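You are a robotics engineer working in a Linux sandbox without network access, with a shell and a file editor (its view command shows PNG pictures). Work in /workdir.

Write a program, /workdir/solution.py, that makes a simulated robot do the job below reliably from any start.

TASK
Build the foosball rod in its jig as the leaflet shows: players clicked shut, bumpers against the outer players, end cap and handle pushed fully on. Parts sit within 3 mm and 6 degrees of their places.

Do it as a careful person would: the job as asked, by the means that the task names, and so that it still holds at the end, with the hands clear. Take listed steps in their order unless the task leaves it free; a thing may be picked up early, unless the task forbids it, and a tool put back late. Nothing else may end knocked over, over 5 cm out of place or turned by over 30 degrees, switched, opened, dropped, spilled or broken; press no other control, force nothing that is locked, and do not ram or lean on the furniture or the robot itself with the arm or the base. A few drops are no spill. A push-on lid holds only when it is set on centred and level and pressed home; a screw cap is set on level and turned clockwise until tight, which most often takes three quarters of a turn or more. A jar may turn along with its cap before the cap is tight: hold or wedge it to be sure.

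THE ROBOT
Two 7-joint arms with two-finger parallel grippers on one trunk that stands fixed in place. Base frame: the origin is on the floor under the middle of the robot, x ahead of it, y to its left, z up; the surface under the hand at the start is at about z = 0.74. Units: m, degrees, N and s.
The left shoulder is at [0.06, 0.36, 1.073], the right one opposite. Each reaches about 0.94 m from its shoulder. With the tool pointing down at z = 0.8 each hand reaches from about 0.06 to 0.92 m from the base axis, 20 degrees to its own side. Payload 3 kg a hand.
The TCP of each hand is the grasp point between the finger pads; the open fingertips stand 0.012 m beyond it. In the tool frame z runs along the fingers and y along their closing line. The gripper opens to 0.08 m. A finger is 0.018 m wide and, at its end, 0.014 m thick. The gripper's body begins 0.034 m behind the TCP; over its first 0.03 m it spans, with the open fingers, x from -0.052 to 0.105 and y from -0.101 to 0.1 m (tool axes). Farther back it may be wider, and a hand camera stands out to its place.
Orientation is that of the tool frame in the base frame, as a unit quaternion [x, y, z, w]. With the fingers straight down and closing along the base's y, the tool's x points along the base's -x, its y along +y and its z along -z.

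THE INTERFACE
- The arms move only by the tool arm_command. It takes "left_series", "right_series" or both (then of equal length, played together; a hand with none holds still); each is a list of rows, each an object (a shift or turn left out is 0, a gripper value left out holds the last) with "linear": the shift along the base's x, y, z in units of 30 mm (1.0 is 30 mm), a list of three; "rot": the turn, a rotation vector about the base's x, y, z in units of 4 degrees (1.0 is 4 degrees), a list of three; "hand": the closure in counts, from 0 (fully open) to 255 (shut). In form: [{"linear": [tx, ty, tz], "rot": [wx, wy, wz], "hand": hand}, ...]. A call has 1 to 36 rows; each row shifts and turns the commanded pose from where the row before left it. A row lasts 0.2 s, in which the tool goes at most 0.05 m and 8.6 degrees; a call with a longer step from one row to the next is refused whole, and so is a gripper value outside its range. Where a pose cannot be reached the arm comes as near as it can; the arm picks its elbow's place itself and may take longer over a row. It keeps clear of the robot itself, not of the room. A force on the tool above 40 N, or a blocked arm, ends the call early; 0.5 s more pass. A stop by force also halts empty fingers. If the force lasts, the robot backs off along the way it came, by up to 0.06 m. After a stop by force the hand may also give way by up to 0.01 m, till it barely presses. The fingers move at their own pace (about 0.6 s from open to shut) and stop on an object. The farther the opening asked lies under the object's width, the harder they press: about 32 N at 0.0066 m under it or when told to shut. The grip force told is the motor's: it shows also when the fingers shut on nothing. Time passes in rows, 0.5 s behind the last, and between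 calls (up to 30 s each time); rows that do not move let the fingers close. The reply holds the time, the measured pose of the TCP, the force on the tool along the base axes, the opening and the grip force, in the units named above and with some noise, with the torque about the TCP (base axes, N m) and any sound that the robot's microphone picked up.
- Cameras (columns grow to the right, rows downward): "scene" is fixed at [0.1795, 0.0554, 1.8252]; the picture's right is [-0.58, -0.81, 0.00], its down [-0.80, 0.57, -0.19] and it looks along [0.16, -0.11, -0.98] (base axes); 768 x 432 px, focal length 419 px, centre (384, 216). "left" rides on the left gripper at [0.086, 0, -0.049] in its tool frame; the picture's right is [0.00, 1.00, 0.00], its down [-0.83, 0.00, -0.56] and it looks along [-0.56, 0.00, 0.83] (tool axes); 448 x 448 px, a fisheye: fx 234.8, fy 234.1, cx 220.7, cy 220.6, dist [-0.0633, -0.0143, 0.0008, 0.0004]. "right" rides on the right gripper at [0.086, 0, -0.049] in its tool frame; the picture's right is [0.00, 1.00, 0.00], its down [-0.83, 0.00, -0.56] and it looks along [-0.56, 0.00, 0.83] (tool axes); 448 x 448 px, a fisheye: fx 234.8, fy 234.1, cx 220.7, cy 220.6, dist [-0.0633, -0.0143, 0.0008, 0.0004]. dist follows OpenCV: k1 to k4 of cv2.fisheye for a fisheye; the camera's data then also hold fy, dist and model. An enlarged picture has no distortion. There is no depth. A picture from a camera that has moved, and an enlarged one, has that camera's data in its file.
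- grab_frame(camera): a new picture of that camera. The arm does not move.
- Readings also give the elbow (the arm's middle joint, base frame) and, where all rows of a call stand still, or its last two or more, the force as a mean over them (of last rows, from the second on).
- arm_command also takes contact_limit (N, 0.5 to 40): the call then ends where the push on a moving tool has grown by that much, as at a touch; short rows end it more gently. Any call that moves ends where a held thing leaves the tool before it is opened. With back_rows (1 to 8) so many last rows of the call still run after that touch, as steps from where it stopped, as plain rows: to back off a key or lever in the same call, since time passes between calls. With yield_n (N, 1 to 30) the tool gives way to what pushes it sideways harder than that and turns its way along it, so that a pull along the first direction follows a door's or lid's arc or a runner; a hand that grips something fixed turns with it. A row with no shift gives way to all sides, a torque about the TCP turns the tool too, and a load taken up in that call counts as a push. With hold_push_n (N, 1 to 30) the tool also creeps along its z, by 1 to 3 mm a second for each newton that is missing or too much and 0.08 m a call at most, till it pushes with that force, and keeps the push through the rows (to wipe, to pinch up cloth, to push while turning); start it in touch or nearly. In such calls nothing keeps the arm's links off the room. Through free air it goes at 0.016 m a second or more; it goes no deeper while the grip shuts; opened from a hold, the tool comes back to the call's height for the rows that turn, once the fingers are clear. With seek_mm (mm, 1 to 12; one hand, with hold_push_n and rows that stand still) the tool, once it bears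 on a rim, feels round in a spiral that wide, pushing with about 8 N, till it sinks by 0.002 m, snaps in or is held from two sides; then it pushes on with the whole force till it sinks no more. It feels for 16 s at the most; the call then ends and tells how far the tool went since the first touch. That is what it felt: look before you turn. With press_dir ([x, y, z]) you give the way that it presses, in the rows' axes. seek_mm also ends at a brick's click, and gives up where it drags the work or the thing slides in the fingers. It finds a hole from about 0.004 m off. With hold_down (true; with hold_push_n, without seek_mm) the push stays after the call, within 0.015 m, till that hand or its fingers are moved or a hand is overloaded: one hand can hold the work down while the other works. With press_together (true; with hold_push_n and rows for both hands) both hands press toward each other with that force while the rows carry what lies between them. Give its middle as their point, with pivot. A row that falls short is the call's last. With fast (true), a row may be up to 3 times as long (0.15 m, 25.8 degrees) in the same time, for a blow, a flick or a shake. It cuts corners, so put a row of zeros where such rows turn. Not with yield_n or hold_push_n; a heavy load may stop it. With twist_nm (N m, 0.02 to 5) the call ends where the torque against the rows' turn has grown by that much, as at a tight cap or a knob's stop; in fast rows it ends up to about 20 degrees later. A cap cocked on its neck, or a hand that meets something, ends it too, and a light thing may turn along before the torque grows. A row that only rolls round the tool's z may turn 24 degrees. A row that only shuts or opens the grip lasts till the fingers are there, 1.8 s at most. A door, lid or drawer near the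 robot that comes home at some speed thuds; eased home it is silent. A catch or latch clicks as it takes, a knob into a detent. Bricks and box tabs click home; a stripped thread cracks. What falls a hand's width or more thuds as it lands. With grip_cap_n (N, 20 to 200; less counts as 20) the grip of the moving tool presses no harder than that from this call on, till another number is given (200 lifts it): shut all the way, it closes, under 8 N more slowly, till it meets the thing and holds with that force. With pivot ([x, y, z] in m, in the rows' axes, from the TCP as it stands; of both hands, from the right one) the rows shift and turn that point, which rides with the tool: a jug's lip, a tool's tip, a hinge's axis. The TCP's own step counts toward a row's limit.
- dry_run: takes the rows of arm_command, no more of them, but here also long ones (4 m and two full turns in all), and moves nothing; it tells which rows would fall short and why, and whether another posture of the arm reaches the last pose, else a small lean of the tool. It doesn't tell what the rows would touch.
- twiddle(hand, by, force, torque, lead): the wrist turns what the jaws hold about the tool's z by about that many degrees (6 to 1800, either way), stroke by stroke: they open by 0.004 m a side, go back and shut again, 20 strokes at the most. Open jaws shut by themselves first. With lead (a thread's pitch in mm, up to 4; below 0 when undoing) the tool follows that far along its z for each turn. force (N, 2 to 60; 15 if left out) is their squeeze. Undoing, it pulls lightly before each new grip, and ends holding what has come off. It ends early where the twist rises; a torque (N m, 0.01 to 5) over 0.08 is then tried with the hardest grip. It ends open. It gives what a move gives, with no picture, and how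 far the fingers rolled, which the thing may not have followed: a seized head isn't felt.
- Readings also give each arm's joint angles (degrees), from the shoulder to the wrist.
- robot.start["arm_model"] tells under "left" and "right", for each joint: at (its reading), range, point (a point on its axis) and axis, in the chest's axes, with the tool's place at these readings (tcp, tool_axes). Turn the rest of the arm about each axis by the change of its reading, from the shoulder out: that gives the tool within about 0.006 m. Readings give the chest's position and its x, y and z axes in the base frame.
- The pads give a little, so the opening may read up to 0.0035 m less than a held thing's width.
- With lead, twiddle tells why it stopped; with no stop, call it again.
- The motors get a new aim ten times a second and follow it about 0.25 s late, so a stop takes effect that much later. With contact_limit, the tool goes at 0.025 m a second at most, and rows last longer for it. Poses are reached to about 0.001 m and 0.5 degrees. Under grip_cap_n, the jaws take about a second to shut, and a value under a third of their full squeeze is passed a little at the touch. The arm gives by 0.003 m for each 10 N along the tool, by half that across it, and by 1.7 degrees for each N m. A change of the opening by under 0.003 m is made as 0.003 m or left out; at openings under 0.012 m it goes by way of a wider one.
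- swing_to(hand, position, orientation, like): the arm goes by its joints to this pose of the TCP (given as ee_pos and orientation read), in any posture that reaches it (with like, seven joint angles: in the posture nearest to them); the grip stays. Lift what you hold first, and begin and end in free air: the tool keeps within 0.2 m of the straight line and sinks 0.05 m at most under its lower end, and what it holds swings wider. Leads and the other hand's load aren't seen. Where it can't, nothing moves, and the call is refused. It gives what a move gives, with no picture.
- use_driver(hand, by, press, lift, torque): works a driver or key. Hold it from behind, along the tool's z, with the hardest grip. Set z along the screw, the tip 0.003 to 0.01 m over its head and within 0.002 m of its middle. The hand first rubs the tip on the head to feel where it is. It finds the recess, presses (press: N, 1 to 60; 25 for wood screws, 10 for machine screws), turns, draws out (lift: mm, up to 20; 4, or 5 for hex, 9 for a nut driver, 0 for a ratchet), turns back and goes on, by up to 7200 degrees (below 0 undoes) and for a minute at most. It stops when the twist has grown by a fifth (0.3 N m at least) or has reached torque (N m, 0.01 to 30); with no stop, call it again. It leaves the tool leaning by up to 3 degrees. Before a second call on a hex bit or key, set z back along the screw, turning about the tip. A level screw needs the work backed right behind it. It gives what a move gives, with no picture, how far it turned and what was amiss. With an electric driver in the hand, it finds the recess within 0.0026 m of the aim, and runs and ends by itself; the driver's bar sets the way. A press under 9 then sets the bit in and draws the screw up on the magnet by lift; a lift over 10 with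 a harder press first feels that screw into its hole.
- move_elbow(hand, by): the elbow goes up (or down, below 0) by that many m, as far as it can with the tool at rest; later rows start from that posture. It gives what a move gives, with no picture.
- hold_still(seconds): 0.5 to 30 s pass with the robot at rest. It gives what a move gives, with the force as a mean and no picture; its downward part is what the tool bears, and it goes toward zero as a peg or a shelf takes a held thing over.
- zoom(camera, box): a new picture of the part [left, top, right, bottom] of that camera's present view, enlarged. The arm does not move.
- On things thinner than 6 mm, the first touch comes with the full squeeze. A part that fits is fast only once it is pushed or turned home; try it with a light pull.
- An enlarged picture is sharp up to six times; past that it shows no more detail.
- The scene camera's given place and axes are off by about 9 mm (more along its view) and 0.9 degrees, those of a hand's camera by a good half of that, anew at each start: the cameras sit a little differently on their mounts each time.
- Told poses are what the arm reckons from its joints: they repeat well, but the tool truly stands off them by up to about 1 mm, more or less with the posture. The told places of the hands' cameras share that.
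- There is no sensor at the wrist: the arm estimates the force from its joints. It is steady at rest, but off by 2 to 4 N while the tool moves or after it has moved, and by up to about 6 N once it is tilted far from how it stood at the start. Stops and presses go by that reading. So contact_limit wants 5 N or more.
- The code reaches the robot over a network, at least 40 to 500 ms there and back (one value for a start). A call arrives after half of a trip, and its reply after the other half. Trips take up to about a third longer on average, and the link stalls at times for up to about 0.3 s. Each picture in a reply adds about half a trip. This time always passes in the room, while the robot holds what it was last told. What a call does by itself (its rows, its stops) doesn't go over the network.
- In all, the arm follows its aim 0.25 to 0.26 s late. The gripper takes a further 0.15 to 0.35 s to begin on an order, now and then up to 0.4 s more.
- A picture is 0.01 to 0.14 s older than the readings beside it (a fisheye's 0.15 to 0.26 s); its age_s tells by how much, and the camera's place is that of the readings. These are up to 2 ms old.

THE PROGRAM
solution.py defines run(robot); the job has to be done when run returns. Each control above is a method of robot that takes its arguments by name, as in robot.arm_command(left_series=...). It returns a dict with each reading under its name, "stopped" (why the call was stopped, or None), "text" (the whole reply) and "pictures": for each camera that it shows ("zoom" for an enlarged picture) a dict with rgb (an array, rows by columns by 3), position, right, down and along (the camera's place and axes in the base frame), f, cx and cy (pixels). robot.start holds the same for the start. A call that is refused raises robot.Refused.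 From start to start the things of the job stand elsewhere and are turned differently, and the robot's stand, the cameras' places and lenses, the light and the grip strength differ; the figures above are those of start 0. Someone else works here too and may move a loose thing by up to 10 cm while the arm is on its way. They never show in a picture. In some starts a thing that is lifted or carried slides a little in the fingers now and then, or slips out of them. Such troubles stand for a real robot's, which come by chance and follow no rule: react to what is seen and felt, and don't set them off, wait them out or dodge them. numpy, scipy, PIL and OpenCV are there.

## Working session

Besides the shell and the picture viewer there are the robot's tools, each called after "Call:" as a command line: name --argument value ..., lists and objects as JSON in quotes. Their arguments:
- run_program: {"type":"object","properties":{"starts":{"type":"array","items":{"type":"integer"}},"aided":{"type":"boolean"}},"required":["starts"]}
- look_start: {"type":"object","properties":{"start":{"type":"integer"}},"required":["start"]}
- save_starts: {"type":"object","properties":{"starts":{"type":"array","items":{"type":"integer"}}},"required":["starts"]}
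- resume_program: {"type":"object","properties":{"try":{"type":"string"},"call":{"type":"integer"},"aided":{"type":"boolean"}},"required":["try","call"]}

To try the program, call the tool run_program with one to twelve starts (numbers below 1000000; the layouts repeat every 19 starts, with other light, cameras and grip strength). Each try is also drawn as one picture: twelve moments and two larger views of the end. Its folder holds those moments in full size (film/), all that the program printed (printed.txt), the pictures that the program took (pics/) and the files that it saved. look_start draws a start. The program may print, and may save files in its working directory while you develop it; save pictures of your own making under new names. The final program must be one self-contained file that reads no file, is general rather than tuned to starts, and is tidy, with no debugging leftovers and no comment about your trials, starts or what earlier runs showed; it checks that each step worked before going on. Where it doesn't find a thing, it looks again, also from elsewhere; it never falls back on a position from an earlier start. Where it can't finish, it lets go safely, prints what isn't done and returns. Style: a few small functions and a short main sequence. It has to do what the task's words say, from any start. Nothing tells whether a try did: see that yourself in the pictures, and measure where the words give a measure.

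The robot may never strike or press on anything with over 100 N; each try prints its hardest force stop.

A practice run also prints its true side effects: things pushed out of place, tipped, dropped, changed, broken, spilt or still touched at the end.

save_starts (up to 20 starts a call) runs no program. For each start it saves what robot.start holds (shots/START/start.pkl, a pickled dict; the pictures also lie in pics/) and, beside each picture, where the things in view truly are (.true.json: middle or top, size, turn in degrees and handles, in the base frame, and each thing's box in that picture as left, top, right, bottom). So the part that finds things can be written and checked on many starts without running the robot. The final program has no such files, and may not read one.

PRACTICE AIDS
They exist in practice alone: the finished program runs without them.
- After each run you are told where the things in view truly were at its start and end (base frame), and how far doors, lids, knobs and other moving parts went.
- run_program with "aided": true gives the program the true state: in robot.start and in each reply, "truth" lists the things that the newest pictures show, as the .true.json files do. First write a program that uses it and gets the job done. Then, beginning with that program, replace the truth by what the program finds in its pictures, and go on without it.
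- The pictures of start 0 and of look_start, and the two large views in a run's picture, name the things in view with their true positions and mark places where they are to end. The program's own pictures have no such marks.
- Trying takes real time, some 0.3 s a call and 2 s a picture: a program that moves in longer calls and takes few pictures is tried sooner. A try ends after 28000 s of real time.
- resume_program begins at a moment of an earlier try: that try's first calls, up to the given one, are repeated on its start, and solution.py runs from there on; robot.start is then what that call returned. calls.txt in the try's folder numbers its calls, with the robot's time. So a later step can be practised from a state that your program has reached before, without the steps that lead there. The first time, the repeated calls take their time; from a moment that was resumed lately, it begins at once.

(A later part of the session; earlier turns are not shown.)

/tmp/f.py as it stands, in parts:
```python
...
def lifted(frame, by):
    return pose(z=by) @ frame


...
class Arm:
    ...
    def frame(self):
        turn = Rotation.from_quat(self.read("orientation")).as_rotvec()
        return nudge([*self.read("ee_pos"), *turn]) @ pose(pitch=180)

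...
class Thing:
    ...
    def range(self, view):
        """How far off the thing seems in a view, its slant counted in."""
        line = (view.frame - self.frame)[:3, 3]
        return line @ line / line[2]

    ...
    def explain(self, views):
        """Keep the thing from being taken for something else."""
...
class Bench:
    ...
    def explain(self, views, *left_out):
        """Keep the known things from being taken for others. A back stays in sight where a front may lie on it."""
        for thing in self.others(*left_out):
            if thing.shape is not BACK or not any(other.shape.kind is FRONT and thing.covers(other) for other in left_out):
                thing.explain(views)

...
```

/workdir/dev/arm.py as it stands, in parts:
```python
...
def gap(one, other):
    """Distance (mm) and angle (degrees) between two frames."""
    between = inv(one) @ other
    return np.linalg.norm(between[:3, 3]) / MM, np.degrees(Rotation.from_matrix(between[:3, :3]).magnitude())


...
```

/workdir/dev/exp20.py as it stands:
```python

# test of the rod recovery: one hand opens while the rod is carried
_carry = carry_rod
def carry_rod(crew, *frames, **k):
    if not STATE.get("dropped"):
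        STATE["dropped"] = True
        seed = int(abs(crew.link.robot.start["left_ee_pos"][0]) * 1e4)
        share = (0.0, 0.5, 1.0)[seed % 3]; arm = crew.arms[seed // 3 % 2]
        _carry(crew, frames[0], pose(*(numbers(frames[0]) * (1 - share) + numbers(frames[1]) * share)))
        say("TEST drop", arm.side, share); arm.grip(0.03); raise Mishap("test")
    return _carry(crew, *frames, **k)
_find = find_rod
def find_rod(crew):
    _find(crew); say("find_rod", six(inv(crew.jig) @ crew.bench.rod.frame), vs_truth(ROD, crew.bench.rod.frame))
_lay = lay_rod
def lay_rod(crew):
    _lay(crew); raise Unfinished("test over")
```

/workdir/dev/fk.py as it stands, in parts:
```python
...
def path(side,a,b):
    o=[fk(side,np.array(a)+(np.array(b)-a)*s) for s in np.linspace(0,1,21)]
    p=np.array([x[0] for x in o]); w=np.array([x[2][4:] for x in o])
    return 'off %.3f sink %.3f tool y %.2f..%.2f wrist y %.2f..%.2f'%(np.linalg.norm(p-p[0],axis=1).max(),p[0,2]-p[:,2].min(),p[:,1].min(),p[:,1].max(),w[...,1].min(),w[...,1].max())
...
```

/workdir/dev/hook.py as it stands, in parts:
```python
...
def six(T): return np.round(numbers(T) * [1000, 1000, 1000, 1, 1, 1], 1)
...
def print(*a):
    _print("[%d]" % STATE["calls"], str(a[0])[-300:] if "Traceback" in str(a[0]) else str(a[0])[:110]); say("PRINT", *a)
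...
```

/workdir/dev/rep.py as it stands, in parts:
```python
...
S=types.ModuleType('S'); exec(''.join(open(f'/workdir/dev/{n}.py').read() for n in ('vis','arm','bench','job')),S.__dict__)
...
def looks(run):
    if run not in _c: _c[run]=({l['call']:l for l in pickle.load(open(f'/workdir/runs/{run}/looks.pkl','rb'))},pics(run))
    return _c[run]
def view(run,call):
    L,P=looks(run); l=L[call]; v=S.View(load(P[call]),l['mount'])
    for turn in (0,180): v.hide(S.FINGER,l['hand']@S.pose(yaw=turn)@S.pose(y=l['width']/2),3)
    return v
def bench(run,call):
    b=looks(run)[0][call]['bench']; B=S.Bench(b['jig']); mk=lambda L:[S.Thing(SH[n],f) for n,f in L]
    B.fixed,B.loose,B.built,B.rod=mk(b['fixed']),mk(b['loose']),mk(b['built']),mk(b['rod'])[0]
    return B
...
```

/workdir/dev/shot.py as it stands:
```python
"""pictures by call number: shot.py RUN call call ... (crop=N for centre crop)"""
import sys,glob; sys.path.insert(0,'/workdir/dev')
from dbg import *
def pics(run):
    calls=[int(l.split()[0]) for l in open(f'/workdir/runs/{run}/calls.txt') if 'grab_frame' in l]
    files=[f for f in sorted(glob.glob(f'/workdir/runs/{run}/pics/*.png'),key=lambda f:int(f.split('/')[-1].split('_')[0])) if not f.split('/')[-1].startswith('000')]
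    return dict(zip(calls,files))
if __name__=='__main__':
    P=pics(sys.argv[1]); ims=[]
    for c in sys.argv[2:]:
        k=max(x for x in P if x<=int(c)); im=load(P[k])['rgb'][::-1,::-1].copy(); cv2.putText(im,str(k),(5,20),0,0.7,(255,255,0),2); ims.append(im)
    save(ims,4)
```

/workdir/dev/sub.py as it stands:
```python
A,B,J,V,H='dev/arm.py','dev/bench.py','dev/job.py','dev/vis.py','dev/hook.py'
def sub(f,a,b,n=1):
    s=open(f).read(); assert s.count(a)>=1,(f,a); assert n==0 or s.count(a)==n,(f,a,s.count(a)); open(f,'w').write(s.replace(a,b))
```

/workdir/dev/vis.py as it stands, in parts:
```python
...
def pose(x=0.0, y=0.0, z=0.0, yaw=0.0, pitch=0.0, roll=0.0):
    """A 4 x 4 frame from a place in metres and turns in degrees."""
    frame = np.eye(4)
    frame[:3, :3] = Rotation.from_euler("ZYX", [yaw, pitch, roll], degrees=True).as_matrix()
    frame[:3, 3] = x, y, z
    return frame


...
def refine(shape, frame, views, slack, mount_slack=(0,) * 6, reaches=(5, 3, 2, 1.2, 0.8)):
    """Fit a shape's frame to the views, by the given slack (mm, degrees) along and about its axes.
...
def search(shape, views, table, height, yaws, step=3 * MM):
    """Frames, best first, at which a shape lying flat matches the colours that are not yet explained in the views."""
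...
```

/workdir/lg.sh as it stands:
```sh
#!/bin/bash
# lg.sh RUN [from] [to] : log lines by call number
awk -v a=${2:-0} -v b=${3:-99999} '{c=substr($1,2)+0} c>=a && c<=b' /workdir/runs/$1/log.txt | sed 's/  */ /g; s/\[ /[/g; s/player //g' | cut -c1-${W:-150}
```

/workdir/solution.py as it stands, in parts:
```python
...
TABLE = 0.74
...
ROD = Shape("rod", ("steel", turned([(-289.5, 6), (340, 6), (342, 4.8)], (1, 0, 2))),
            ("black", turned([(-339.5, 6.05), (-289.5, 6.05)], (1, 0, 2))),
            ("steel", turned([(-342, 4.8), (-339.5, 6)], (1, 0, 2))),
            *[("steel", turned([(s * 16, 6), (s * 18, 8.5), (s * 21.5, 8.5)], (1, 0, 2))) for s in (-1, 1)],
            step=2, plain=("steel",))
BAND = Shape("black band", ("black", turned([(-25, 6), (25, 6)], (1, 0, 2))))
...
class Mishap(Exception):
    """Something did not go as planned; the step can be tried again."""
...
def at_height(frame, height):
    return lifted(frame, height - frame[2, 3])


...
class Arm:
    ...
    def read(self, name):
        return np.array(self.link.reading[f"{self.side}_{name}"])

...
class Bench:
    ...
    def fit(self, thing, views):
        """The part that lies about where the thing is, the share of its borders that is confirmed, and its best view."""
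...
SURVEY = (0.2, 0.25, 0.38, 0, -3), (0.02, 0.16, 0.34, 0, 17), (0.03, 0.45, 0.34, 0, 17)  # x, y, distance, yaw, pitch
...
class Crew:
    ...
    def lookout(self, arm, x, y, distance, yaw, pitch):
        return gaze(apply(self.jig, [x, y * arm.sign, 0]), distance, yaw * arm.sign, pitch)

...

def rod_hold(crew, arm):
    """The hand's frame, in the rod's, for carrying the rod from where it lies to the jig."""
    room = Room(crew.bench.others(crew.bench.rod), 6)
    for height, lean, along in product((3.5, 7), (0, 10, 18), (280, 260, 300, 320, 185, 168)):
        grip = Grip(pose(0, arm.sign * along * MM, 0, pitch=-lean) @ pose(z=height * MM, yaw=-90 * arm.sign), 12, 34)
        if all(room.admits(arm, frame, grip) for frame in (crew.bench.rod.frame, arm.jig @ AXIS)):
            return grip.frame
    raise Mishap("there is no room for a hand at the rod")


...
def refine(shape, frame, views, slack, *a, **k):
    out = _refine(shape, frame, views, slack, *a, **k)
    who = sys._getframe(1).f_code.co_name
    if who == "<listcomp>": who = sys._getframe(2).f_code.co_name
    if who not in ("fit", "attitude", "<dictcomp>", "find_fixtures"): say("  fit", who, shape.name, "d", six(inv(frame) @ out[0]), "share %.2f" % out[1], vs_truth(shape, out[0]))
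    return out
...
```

```bash
cd /workdir && ./lg.sh 066_start72 250 340 | cut -c1-190 | head -40; ./lg.sh 066_start73 260 335 | cut -c1-190 | head -40
```

```text
[250 471s] feel 8 False r left [0.2 0.4 -0.5] F [0.9 -0.3 1.3]
[252 474s] TEST drop left 0.0
[253 476s] PRINT rod: test
[253 476s] recover 
[257 485s] feel 8 True r left [-0.3 0.3 19.8] F [0.8 1. 1. ]
[277 526s] fit find_rod rod d [-3.1 0.9 4.7 0.1 -0. 0.3] share 0.14 err [48.4 -3.5 -14.8] yaw -8.9 tilt 90
[277 526s] fit find_rod rod d [-3.4 2.7 2.4 0.2 0. -0.3] share 0.13 err [48.5 -1.4 -0.6] yaw -8.8 tilt 90
[277 526s] fit find_rod rod d [2.1 3.1 -3. -1.1 -0. -1.6] share 0.13 err [53.9 -2.1 10.6] yaw -10.1 tilt 90
[277 526s] fit find_rod rod d [-2.7 3.6 -11.9 0.2 0. -2.8] share 0.27 err [38.1 -0.5 -31.5] yaw -6.8 tilt 90
[277 526s] fit find_rod rod d [-3.3 2.6 2.3 0.2 0. -0.1] share 0.14 err [37.5 -0.3 -0.7] yaw -6.8 tilt 90
[277 526s] fit find_rod rod d [-4.3 2.8 4.3 0.4 -0. 0.2] share 0.14 err [36.5 -0.6 17.9] yaw -6.6 tilt 90
[277 526s] fit find_rod rod d [-4.7 3. -2.4 0.6 0. -1.1] share 0.37 err [25.1 0.5 -22. ] yaw -4.4 tilt 90
[277 526s] fit find_rod rod d [-4.3 1.8 -10.1 0.6 0. -2.2] share 0.27 err [25.4 -0.2 -13.1] yaw -4.4 tilt 90
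[277 526s] fit find_rod rod d [-5.9 1.5 3.4 0.9 -0. 0.4] share 0.19 err [23.7 -1. 16.9] yaw -4.1 tilt 90
[277 526s] fit find_rod rod d [-4.3 2.3 1.7 0.4 0. -0.2] share 0.45 err [14.4 0.4 -17.9] yaw -2.6 tilt 90
[277 526s] fit find_rod rod d [-3.2 4.3 -8. -0. -0. -2.5] share 0.40 err [15.6 2.7 -11. ] yaw -3.0 tilt 90
[277 526s] fit find_rod rod d [-3.7 1. -5.9 0.5 0. -1.3] share 0.27 err [14.9 -0.7 7.6] yaw -2.5 tilt 90
[277 526s] fit find_rod rod d [-3.7 2.4 9.8 0.3 -0. 1.1] share 0.54 err [4. 0.9 -9.8] yaw -0.7 tilt 90
[277 526s] fit find_rod rod d [-6.5 2.7 6.2 0.8 -0. 0.3] share 0.54 err [1.2 1.2 3.2] yaw -0.2 tilt 90
[277 526s] fit find_rod rod d [-5.9 1.5 -1.8 0.8 0. -0.7] share 0.49 err [1.8 -0.4 11.7] yaw -0.2 tilt 90
[277 526s] fit find_rod rod d [5.5 2.4 -5.5 -1.3 -0. -1.5] share 0.48 err [2.1 0.2 -25. ] yaw -0.3 tilt 90
[277 526s] fit find_rod rod d [5.4 2. -3.6 -1.2 -0. -1.2] share 0.55 err [2. 0.5 -6.6] yaw -0.2 tilt 90
[277 526s] fit find_rod rod d [4.4 2.9 -10.1 -1.2 -0. -2.7] share 0.54 err [0.9 1.4 3.5] yaw -0.2 tilt 90
[277 526s] fit find_rod rod d [3.8 1.9 -0.7 -0.9 -0. -0.5] share 0.30 err [-10.6 -0.6 -20.3] yaw 2.1 tilt 90
[277 526s] fit find_rod rod d [6.1 2.6 -5. -1.5 -0. -1.6] share 0.35 err [-8.4 0.8 -8. ] yaw 1.5 tilt 90
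[277 526s] fit find_rod rod d [5.3 1.7 -9.1 -1.2 -0. -2.1] share 0.39 err [-9.2 -0.1 4.5] yaw 1.8 tilt 90
[277 526s] fit find_rod rod d [10.4 1.8 -4.8 -2.2 -0. -1.3] share 0.20 err [-15. -1. -24.3] yaw 2.8 tilt 90
[277 526s] fit find_rod rod d [9.7 1.6 -6.5 -2. -0. -1.6] share 0.24 err [-15.7 -0.6 -9.5] yaw 3.0 tilt 90
[277 526s] fit find_rod rod d [8.4 1.5 -5.5 -1.7 -0. -1.4] share 0.31 err [-17. -1. 8.1] yaw 3.3 tilt 90
[277 526s] fit find_rod rod d [-1.4 1. 8.3 0.2 -0. 1.3] share 0.12 err [-37.7 -3.8 -11.2] yaw 7.2 tilt 90
[277 526s] fit find_rod rod d [2.3 1.7 6.4 -0.7 0. 0.8] share 0.16 err [-34. -2.6 3.4] yaw 6.3 tilt 90
[277 526s] fit find_rod rod d [0.1 2.5 6.6 -0.4 0. 0.6] share 0.20 err [-36.3 -2.9 20.2] yaw 6.6 tilt 90
[277 526s] find_rod [118.9 115.5 21.4 0.8 -0. -1.2] err [2. 0.5 -6.6] yaw -0.2 tilt 90
[286 550s] fit grip_rod rod d [-2. -0.2 0. 0.3 0. 0. ] share 0.67 err [-0. 0.2 -6.6] yaw 0.0 tilt 90
[288 554s] feel 8 False l left [0.6 -0.1 0.5] F [-0.8 0.7 2.4]
[289 556s] PRINT rod: the fingers did not shut on the part
[289 556s] recover 
[312 601s] fit find_rod rod d [-4. -9.3 -2. 0.3 -0. 2.6] share 0.10 err [-125.8 100.3 -17. ] yaw -36.7 tilt 90
[312 601s] fit find_rod rod d [-3.7 -7.2 4.4 0.3 -0. 1.5] share 0.09 err [-125.1 102.9 5.4] yaw -36.7 tilt 90
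[312 601s] fit find_rod rod d [-4.6 -7.3 4.7 0.4 -0. 1.1] share 0.09 err [-126.2 102.3 21.7] yaw -36.6 tilt 90
[261 379s] feel 8 False r left [0.4 0.4 0.1] F [0.6 1. 1.1]
[263 382s] TEST drop right 0.0
[264 383s] PRINT rod: test
[264 383s] recover 
[268 391s] feel 8 True l left [0.5 1. 20.2] F [-0.2 -1.7 0.5]
[284 418s] fit find_rod rod d [-2.5 0.3 -9. 0.9 0. -1.4] share 0.40 err [31.4 -4.7 -28.5] yaw -5.1 tilt 90
[284 418s] fit find_rod rod d [-6.2 0.4 -4. 1.3 0. -0.3] share 0.20 err [27.8 -3.2 -7. ] yaw -4.7 tilt 90
[284 418s] fit find_rod rod d [-8.7 1.1 9.6 1.4 -0. 1.6] share 0.16 err [25.3 -3.1 23.2] yaw -4.6 tilt 90
[284 418s] fit find_rod rod d [-7.3 3. 5.7 0.8 -0. 0.1] share 0.47 err [16. 0.5 -13.9] yaw -3.2 tilt 90
[284 418s] fit find_rod rod d [0.5 1.4 -14.5 -0.2 -0. -2.9] share 0.37 err [23.6 -1.8 -17.5] yaw -4.2 tilt 90
[284 418s] fit find_rod rod d [-13.6 0.8 12.5 2.3 -0. 2.1] share 0.21 err [9.4 -1.9 26. ] yaw -1.7 tilt 90
[284 418s] fit find_rod rod d [-6.1 2.1 5.8 0.7 -0. 0.6] share 0.58 err [6.1 0.2 -13.8] yaw -1.3 tilt 90
[284 418s] fit find_rod rod d [-1.2 3.4 -4.5 -0.4 -0. -1.8] share 0.49 err [11.1 1.4 -7.5] yaw -2.4 tilt 90
[284 418s] fit find_rod rod d [-5.2 2.2 -7.8 0.5 0. -1.9] share 0.42 err [7. 0.4 5.8] yaw -1.5 tilt 90
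[284 418s] fit find_rod rod d [0.2 -0.1 5.8 0.4 -0. 1.7] share 0.41 err [1.3 -1.8 -13.7] yaw 0.4 tilt 90
[284 418s] fit find_rod rod d [3.5 2. -7.1 -1.1 -0. -1.7] share 0.56 err [4.7 0.3 -10.1] yaw -1.1 tilt 90
[284 418s] fit find_rod rod d [-2. 3. -7.9 -0.3 -0. -2.2] share 0.51 err [-0.7 1.5 5.8] yaw -0.3 tilt 90
[284 418s] fit find_rod rod d [4.8 1.2 -4.7 -1.1 -0. -1.2] share 0.33 err [-5.1 -0.9 -24.2] yaw 0.9 tilt 90
[284 418s] fit find_rod rod d [0.6 -1.3 4.6 0.2 -0. 2.2] share 0.44 err [-9.3 -2.7 1.6] yaw 2.2 tilt 90
[284 418s] fit find_rod rod d [13.6 -2.1 -21.6 -1.3 -0. -2.8] share 0.49 err [3.8 -2.8 -8.2] yaw 0.7 tilt 90
[284 418s] fit find_rod rod d [4.7 1.9 -0.9 -1.3 -0. -0.7] share 0.26 err [-16.1 -0. -20.5] yaw 2.7 tilt 90
[284 418s] fit find_rod rod d [6.8 1.3 -5.5 -1.4 -0. -1.2] share 0.31 err [-14.1 -0. -8.5] yaw 2.6 tilt 90
[284 418s] fit find_rod rod d [7.5 0.2 -6.2 -1.4 -0. -0.5] share 0.42 err [-13.3 -1.2 7.3] yaw 2.7 tilt 90
[284 418s] fit find_rod rod d [3.6 0.6 4.2 -0.5 0. 1.1] share 0.18 err [-28.2 -1.6 -15.3] yaw 5.5 tilt 90
[284 418s] fit find_rod rod d [5.5 2.4 -0.6 -1.4 -0. -0.7] share 0.25 err [-26.5 0.6 -3.6] yaw 4.6 tilt 90
[284 418s] fit find_rod rod d [4.6 2.3 -0.2 -1.3 -0. -0.6] share 0.28 err [-27.3 0. 13.3] yaw 4.7 tilt 90
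[284 418s] fit find_rod rod d [-1.8 0.8 6.3 0.4 -0. 1.4] share 0.14 err [-44.6 -2.7 -13.3] yaw 8.4 tilt 90
[284 418s] fit find_rod rod d [0.3 1.5 7.3 -0.2 0. 1.2] share 0.18 err [-42.6 -1.6 4.3] yaw 7.8 tilt 90
[284 418s] fit find_rod rod d [5.4 1.7 -2.4 -1.1 -0. -0.6] share 0.23 err [-37.5 -1.2 11.1] yaw 6.9 tilt 90
[284 418s] fit find_rod rod d [-4. 3.2 1.6 0.4 0. -0.5] share 0.17 err [-58. -2.2 -18. ] yaw 10.4 tilt 90
[284 418s] fit find_rod rod d [-3.2 1.1 6.9 0.7 -0. 1.4] share 0.16 err [-56.9 -3.8 3.9] yaw 10.7 tilt 90
[284 418s] fit find_rod rod d [-1.9 2.7 8.6 0.1 -0. 1.1] share 0.18 err [-55.7 -2.9 22.2] yaw 10.1 tilt 90
[284 418s] find_rod [149.3 -34.9 14.2 -3.2 0. -2.4] err [6.1 0.2 -13.8] yaw -1.3 tilt 90
[284 418s] PRINT rod: there is no room for a hand at the rod
[284 418s] recover 
[300 442s] fit find_rod rod d [-2.7 -0.1 -7.8 1. 0. -1. ] share 0.44 err [31.1 -5. -27.2] yaw -5.0 tilt 90
[300 442s] fit find_rod rod d [-7.4 -0.8 -3.5 1.9 -0. 0.1] share 0.23 err [26.4 -4.2 -6.5] yaw -4.1 tilt 90
[300 442s] fit find_rod rod d [-7.5 -0.7 6.7 1.8 -0. 1.8] share 0.18 err [26.3 -4.9 20.1] yaw -4.2 tilt 90
[300 442s] fit find_rod rod d [-6.7 0.5 5.8 1.4 -0. 1.1] share 0.48 err [16.4 -2. -13.7] yaw -2.6 tilt 90
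[300 442s] fit find_rod rod d [-1.8 0.6 -10.2 0.4 0. -1.8] share 0.39 err [21.3 -2.3 -13.2] yaw -3.6 tilt 90
```

```bash
cd /workdir && cat > dev/t_rod.py <<'E'
import sys,time; sys.path.insert(0,'/workdir/dev')
from rep import *
from itertools import product
for run,lo,hi in (('066_start72',258,277),('066_start73',269,284),('066_start72',290,312),('066_start73',330,348)):
    L,P=looks(run); calls=[c for c in sorted(L) if lo<=c<=hi]
    B=bench(run,calls[0]); views=[view(run,c) for c in calls]
    B.explain(views,B.rod)
    T=[t for t in L[calls[-1]]['truth'] if t['name']=='steel rod'][0]; print(run,len(views),T['centre'],T['yaw'])
    near=B.rod.frame@S.pose(y=-0.3145)
    for z in (0.0085,0.028,0.041):
        band=max(S.search(S.BAND,views,B.jig,z,range(-40,41,5)),key=lambda c:c[0]-S.gap(c[1],near)[0]/500)[1]
        fits=[S.refine(S.ROD,S.lifted(band,z)@S.pose(yaw=yaw)@S.pose(y=0.3145),views,(8,8,0,0,0,1.5),reaches=(10,6,4,2,1.2)) for yaw in range(-8,9,2)]
        f=max(fits,key=lambda f:f[1]); print('  ',z,round(f[1],2),six(f[0]))
E
python dev/t_rod.py
```

```text
066_start72 6 [0.577, -0.085, 0.768] 1.0
   0.0085 0.26 [517.46 -33.82 748.5   -0.17   0.     0.  ]
   0.028 0.51 [578.92 -84.36 768.     0.66   0.     0.  ]
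   0.041 0.48 [570.86 -78.74 781.     1.04   0.     0.  ]
066_start73 4 [0.703, -0.186, 0.768] -2.0
   0.0085 0.65 [ 724.62 -193.49  748.5    -2.24    0.      0.  ]
   0.028 0.49 [ 704.39 -185.6   768.     -2.52    0.      0.  ]
   0.041 0.55 [ 697.64 -178.98  781.     -2.18    0.      0.  ]
066_start72 6 [0.68, -0.139, 0.749] 29.0
   0.0085 0.27 [517.45 -32.2  748.5   -0.16   0.     0.  ]
   0.028 0.28 [ 652.11 -127.27  768.     29.21    0.      0.  ]
   0.041 0.68 [297.39 128.26 781.    -0.42   0.     0.  ]
066_start73 4 [0.706, -0.186, 0.768] -3.0
   0.0085 0.58 [ 728.31 -193.51  748.5    -3.19    0.      0.  ]
   0.028 0.48 [ 708.16 -185.71  768.     -3.45    0.      0.  ]
   0.041 0.54 [ 701.25 -178.81  781.     -3.05    0.      0.  ]
```

```bash
cd /workdir && python - <<'E'
exec(open('dev/sub.py').read())
s=open(J).read(); a=s.index('def find_rod'); b=s.index('def rod_hold')
s=s[:a]+'''def find_rod(crew):
    """Look for the rod anew from other places: first for its black band, then for its heading."""
    rod, band_to_rod = crew.bench.rod, pose(y=0.3145)
    views = [crew.view(arm, crew.lookout(arm, *place)) for arm in crew.arms for place in SURVEY]
    crew.bench.explain(views, rod)
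    bands = search(BAND, views, crew.jig, rod.frame[2, 3] - TABLE, range(-40, 41, 5))
    band = max(bands, key=lambda band: band[0] - gap(band[1] @ band_to_rod, rod.frame)[0] / 500)[1]
    guesses = [at_height(band, rod.frame[2, 3]) @ pose(yaw=yaw) @ band_to_rod for yaw in range(-8, 9, 2)]
    fits = [refine(ROD, guess, views, (8, 8, 0, 0, 0, 1.5), reaches=(10, 6, 4, 2, 1.2)) for guess in guesses]
    frame, share, _ = max(fits, key=lambda fit: fit[1])
    if share < 0.3:
        raise Mishap("the rod was not seen")
    rod.frame = frame


'''+s[b:]
open(J,'w').write(s)
sub(H,'"find_fixtures")','"find_fixtures", "find_rod")')
E
cat dev/{vis,arm,bench,job,hook}.py dev/exp20.py > solution.py && python -c "import solution"
```

```text
(no output)
```

Call:
run_program --starts '[72,74,75,76]' --aided true

```text
start 72: the program ran to its end; ended at 581 s after 299 calls; force stops 0; side effects: none; picture: runs/067_start72/film.png
truly, at the start (base frame, m): player back middle [0.318, -0.138, 0.748], turned 153.0 degrees; player back middle [0.342, 0.073, 0.748], turned 45.0 degrees; player back middle [0.603, 0.208, 0.748], turned -50.0 degrees; steel rod middle [0.577, -0.085, 0.768], turned 1.0 degrees; rubber bumper middle [0.435, 0.096, 0.757], turned 87.0 degrees; rubber bumper middle [0.483, -0.435, 0.757], turned 3.0 degrees; end cap middle [0.44, 0.183, 0.756], turned -93.0 degrees; striped player front middle [0.317, -0.262, 0.745], turned -144.0 degrees; striped player front middle [0.452, -0.682, 0.745], turned -35.0 degrees; striped player front middle [0.603, -0.52, 0.745], turned 85.0 degrees; rod handle middle [0.49, -0.537, 0.76], turned 95.0 degrees; rod rest middle [0.578, -0.085, 0.754], turned -89.0 degrees; leaflet middle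 [0.782, -0.129, 0.873], turned -76.0 degrees; short parts rest middle [0.438, 0.141, 0.744], turned -93.0 degrees; long parts rest middle [0.488, -0.505, 0.744], turned -87.0 degrees; lid middle [0.92, 0.34, 0.893], turned -80.0 degrees
truly, at the end (base frame, m): player back middle [0.448, -0.2, 0.778], turned -90.0 degrees; player back middle [0.448, -0.33, 0.778], turned -90.0 degrees; player back middle [0.448, -0.07, 0.778], turned -90.0 degrees; steel rod middle [0.46, -0.2, 0.781], turned 0.0 degrees; rubber bumper middle [0.34, 0.099, 0.752], turned 0.0 degrees; rubber bumper middle [0.638, -0.44, 0.752], turned -1.0 degrees; end cap middle [0.441, 0.183, 0.756], turned -95.0 degrees; striped player front middle [0.32, -0.051, 0.745], turned 0.0 degrees; striped player front middle [0.452, -0.682, 0.745], turned -35.0 degrees; striped player front middle [0.6, -0.532, 0.745], turned 0.0 degrees; rod handle middle [0.399, -0.562, 0.755], turned 0.0 degrees; long parts rest middle [0.488, -0.505, 0.744], turned -86.0 degrees; lid middle [0.92, 0.34, 0.893], turned -80.0 degrees; penetrating oil can middle [0.92, 0.34, 0.821], turned -80.0 degrees; pencil middle [0.9, -0.68, 0.744], turned -62.0 degrees; short parts rest middle [0.438, 0.141, 0.744], turned -93.0 degrees
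[242] rod: test
[290] rod: test over
[298] Not done: rod, player front, player front, player front, bumpers, end cap and handle

start 74: the program ran to its end; ended at 869 s after 565 calls; force stops 0; side effects: none; picture: runs/067_start74/film.png
truly, at the start (base frame, m): player back middle [0.436, -0.016, 0.748], turned 45.0 degrees; player back middle [0.442, 0.297, 0.748], turned 60.0 degrees; player back middle [0.506, 0.119, 0.748], turned -116.0 degrees; steel rod middle [0.68, -0.188, 0.768], turned 0.0 degrees; rubber bumper middle [0.624, 0.132, 0.757], turned 96.0 degrees; rubber bumper middle [0.605, -0.409, 0.757], turned 5.0 degrees; end cap middle [0.615, 0.218, 0.756], turned -84.0 degrees; striped player front middle [0.427, -0.294, 0.745], turned 81.0 degrees; striped player front middle [0.45, -0.396, 0.745], turned -47.0 degrees; striped player front middle [0.516, -0.538, 0.745], turned -29.0 degrees; rod handle middle [0.615, -0.511, 0.76], turned 97.0 degrees; short parts rest middle [0.62, 0.177, 0.744], turned -84.0 degrees; rod rest middle [0.681, -0.188, 0.754], turned -90.0 degrees; long parts rest middle [0.612, -0.479, 0.744], turned -85.0 degrees; leaflet middle [0.917, -0.22, 0.873], turned -96.0 degrees
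truly, at the end (base frame, m): player back middle [0.549, -0.28, 0.778], turned -89.0 degrees; player back middle [0.549, -0.02, 0.778], turned -90.0 degrees; player back middle [0.548, -0.15, 0.778], turned -90.0 degrees; steel rod middle [0.739, -0.166, 0.75], turned 27.0 degrees; rubber bumper middle [0.624, 0.132, 0.757], turned 179.0 degrees; rubber bumper middle [0.439, -0.49, 0.752], turned 180.0 degrees; end cap middle [0.615, 0.218, 0.756], turned -84.0 degrees; striped player front middle [0.419, -0.263, 0.745], turned 0.0 degrees; striped player front middle [0.447, -0.41, 0.745], turned -90.0 degrees; striped player front middle [0.516, -0.538, 0.745], turned -29.0 degrees; rod handle middle [0.736, -0.511, 0.755], turned 0.0 degrees; long parts rest middle [0.612, -0.479, 0.744], turned -85.0 degrees; short parts rest middle [0.62, 0.177, 0.744], turned -84.0 degrees
[330] rod: test
[366] rod: the fingers did not shut on the part
[375] rod: stopped in row 9 (left hand): the held thing left the tool; the commanded pose is now the measured one
[397] rod: the rod was not seen
[417] rod: the rod was not seen
[437] rod: the rod was not seen
[457] rod: the rod was not seen
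[477] rod: the rod was not seen
[497] rod: there is no room for a hand at the rod
[517] rod: the rod was not seen
[537] rod: the rod was not seen
[557] rod: the rod was not seen
[564] Not done: rod, player front, player front, player front, bumpers, end cap and handle

start 75: the program ran to its end; ended at 485 s after 315 calls; force stops 0; side effects: none; picture: runs/067_start75/film.png
truly, at the start (base frame, m): player back middle [0.442, 0.089, 0.748], turned 52.0 degrees; player back middle [0.59, 0.313, 0.748], turned -47.0 degrees; player back middle [0.783, 0.215, 0.748], turned 153.0 degrees; steel rod middle [0.747, -0.087, 0.768], turned -5.0 degrees; rubber bumper middle [0.564, 0.09, 0.757], turned 65.0 degrees; rubber bumper middle [0.589, -0.394, 0.757], turned 12.0 degrees; end cap middle [0.601, 0.168, 0.756], turned -115.0 degrees; striped player front middle [0.496, -0.323, 0.745], turned 174.0 degrees; striped player front middle [0.494, -0.54, 0.745], turned 139.0 degrees; striped player front middle [0.486, -0.169, 0.745], turned -11.0 degrees; rod handle middle [0.611, -0.494, 0.76], turned 103.0 degrees; short parts rest middle [0.583, 0.13, 0.744], turned -115.0 degrees; long parts rest middle [0.605, -0.463, 0.744], turned -78.0 degrees; rod rest middle [0.747, -0.087, 0.754], turned -95.0 degrees
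truly, at the end (base frame, m): player back middle [0.598, -0.28, 0.778], turned -90.0 degrees; player back middle [0.598, -0.15, 0.778], turned -90.0 degrees; player back middle [0.598, -0.021, 0.778], turned -90.0 degrees; steel rod middle [0.61, -0.149, 0.781], turned 0.0 degrees; rubber bumper middle [0.493, 0.09, 0.752], turned 180.0 degrees; rubber bumper middle [0.487, -0.428, 0.752], turned 0.0 degrees; end cap middle [0.552, 0.232, 0.751], turned 0.0 degrees; striped player front middle [0.496, -0.323, 0.745], turned 174.0 degrees; striped player front middle [0.494, -0.54, 0.745], turned 139.0 degrees; striped player front middle [0.491, 0.2, 0.745], turned 0.0 degrees; rod handle middle [0.694, -0.511, 0.755], turned 180.0 degrees; long parts rest middle [0.603, -0.463, 0.744], turned -78.0 degrees; short parts rest middle [0.581, 0.131, 0.744], turned -115.0 degrees
[256] rod: test
[306] rod: test over
[314] Not done: rod, player front, player front, player front, bumpers, end cap and handle

start 76: the program ran to its end; ended at 495 s after 298 calls; force stops 0; side effects: none; picture: runs/067_start76/film.png
truly, at the start (base frame, m): player back middle [0.372, 0.227, 0.748], turned -76.0 degrees; player back middle [0.554, 0.283, 0.748], turned 89.0 degrees; player back middle [0.402, 0.117, 0.748], turned 98.0 degrees; steel rod middle [0.625, -0.127, 0.768], turned 3.0 degrees; rubber bumper middle [0.523, 0.117, 0.757], turned 95.0 degrees; rubber bumper middle [0.526, -0.379, 0.757], turned 9.0 degrees; end cap middle [0.516, 0.203, 0.756], turned -85.0 degrees; striped player front middle [0.438, -0.432, 0.745], turned -66.0 degrees; striped player front middle [0.384, -0.354, 0.745], turned -79.0 degrees; striped player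 front middle [0.447, -0.56, 0.745], turned -161.0 degrees; rod handle middle [0.543, -0.48, 0.76], turned 100.0 degrees; short parts rest middle [0.52, 0.161, 0.744], turned -85.0 degrees; long parts rest middle [0.538, -0.448, 0.744], turned -81.0 degrees; leaflet middle [0.803, -0.09, 0.873], turned -97.0 degrees; rod rest middle [0.625, -0.127, 0.754], turned -87.0 degrees; lid middle [0.97, 0.39, 0.893], turned -80.0 degrees
truly, at the end (base frame, m): player back middle [0.498, -0.15, 0.778], turned -90.0 degrees; player back middle [0.498, -0.02, 0.778], turned -90.0 degrees; player back middle [0.498, -0.28, 0.778], turned -90.0 degrees; steel rod middle [0.51, -0.15, 0.781], turned 0.0 degrees; rubber bumper middle [0.389, 0.111, 0.752], turned -1.0 degrees; rubber bumper middle [0.693, -0.488, 0.752], turned 0.0 degrees; end cap middle [0.45, 0.23, 0.751], turned -1.0 degrees; striped player front middle [0.418, -0.429, 0.745], turned -91.0 degrees; striped player front middle [0.384, -0.354, 0.745], turned -79.0 degrees; striped player front middle [0.447, -0.56, 0.745], turned -161.0 degrees; rod handle middle [0.625, -0.548, 0.755], turned 1.0 degrees; long parts rest middle [0.538, -0.448, 0.744], turned -81.0 degrees; short parts rest middle [0.52, 0.161, 0.744], turned -86.0 degrees; pencil middle [0.95, -0.63, 0.744], turned -62.0 degrees
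[241] rod: test
[289] rod: test over
[297] Not done: rod, player front, player front, player front, bumpers, end cap and handle
```

```bash
cd /workdir && mkdir -p dev/old67 && cp dev/{vis,arm,bench,job,hook}.py dev/old67/ && for f in vis arm bench job; do awk -v f=$f 'length>120{print f":"NR": "length}' dev/$f.py | tr '\n' ' '; echo; done
```

```text
vis:81: 122 vis:174: 128 vis:261: 121 vis:276: 130 
arm:36: 125 arm:106: 124 arm:113: 123 arm:115: 128 arm:118: 130 arm:142: 126 
bench:112: 128 bench:132: 123 bench:147: 122 bench:157: 125 bench:161: 121 bench:173: 129 bench:177: 121 bench:186: 125 bench:221: 128 bench:224: 130 bench:234: 134 bench:251: 142 bench:264: 125 bench:286: 123 bench:295: 123 bench:307: 132 
job:120: 125 job:145: 129 job:187: 125 job:208: 127 job:227: 130 job:232: 125 job:233: 133 job:237: 123 job:257: 123 job:292: 121 job:298: 139 job:299: 140 job:308: 121 job:333: 122 job:466: 130 job:593: 134 job:599: 137 job:627: 125 job:642: 122 
```

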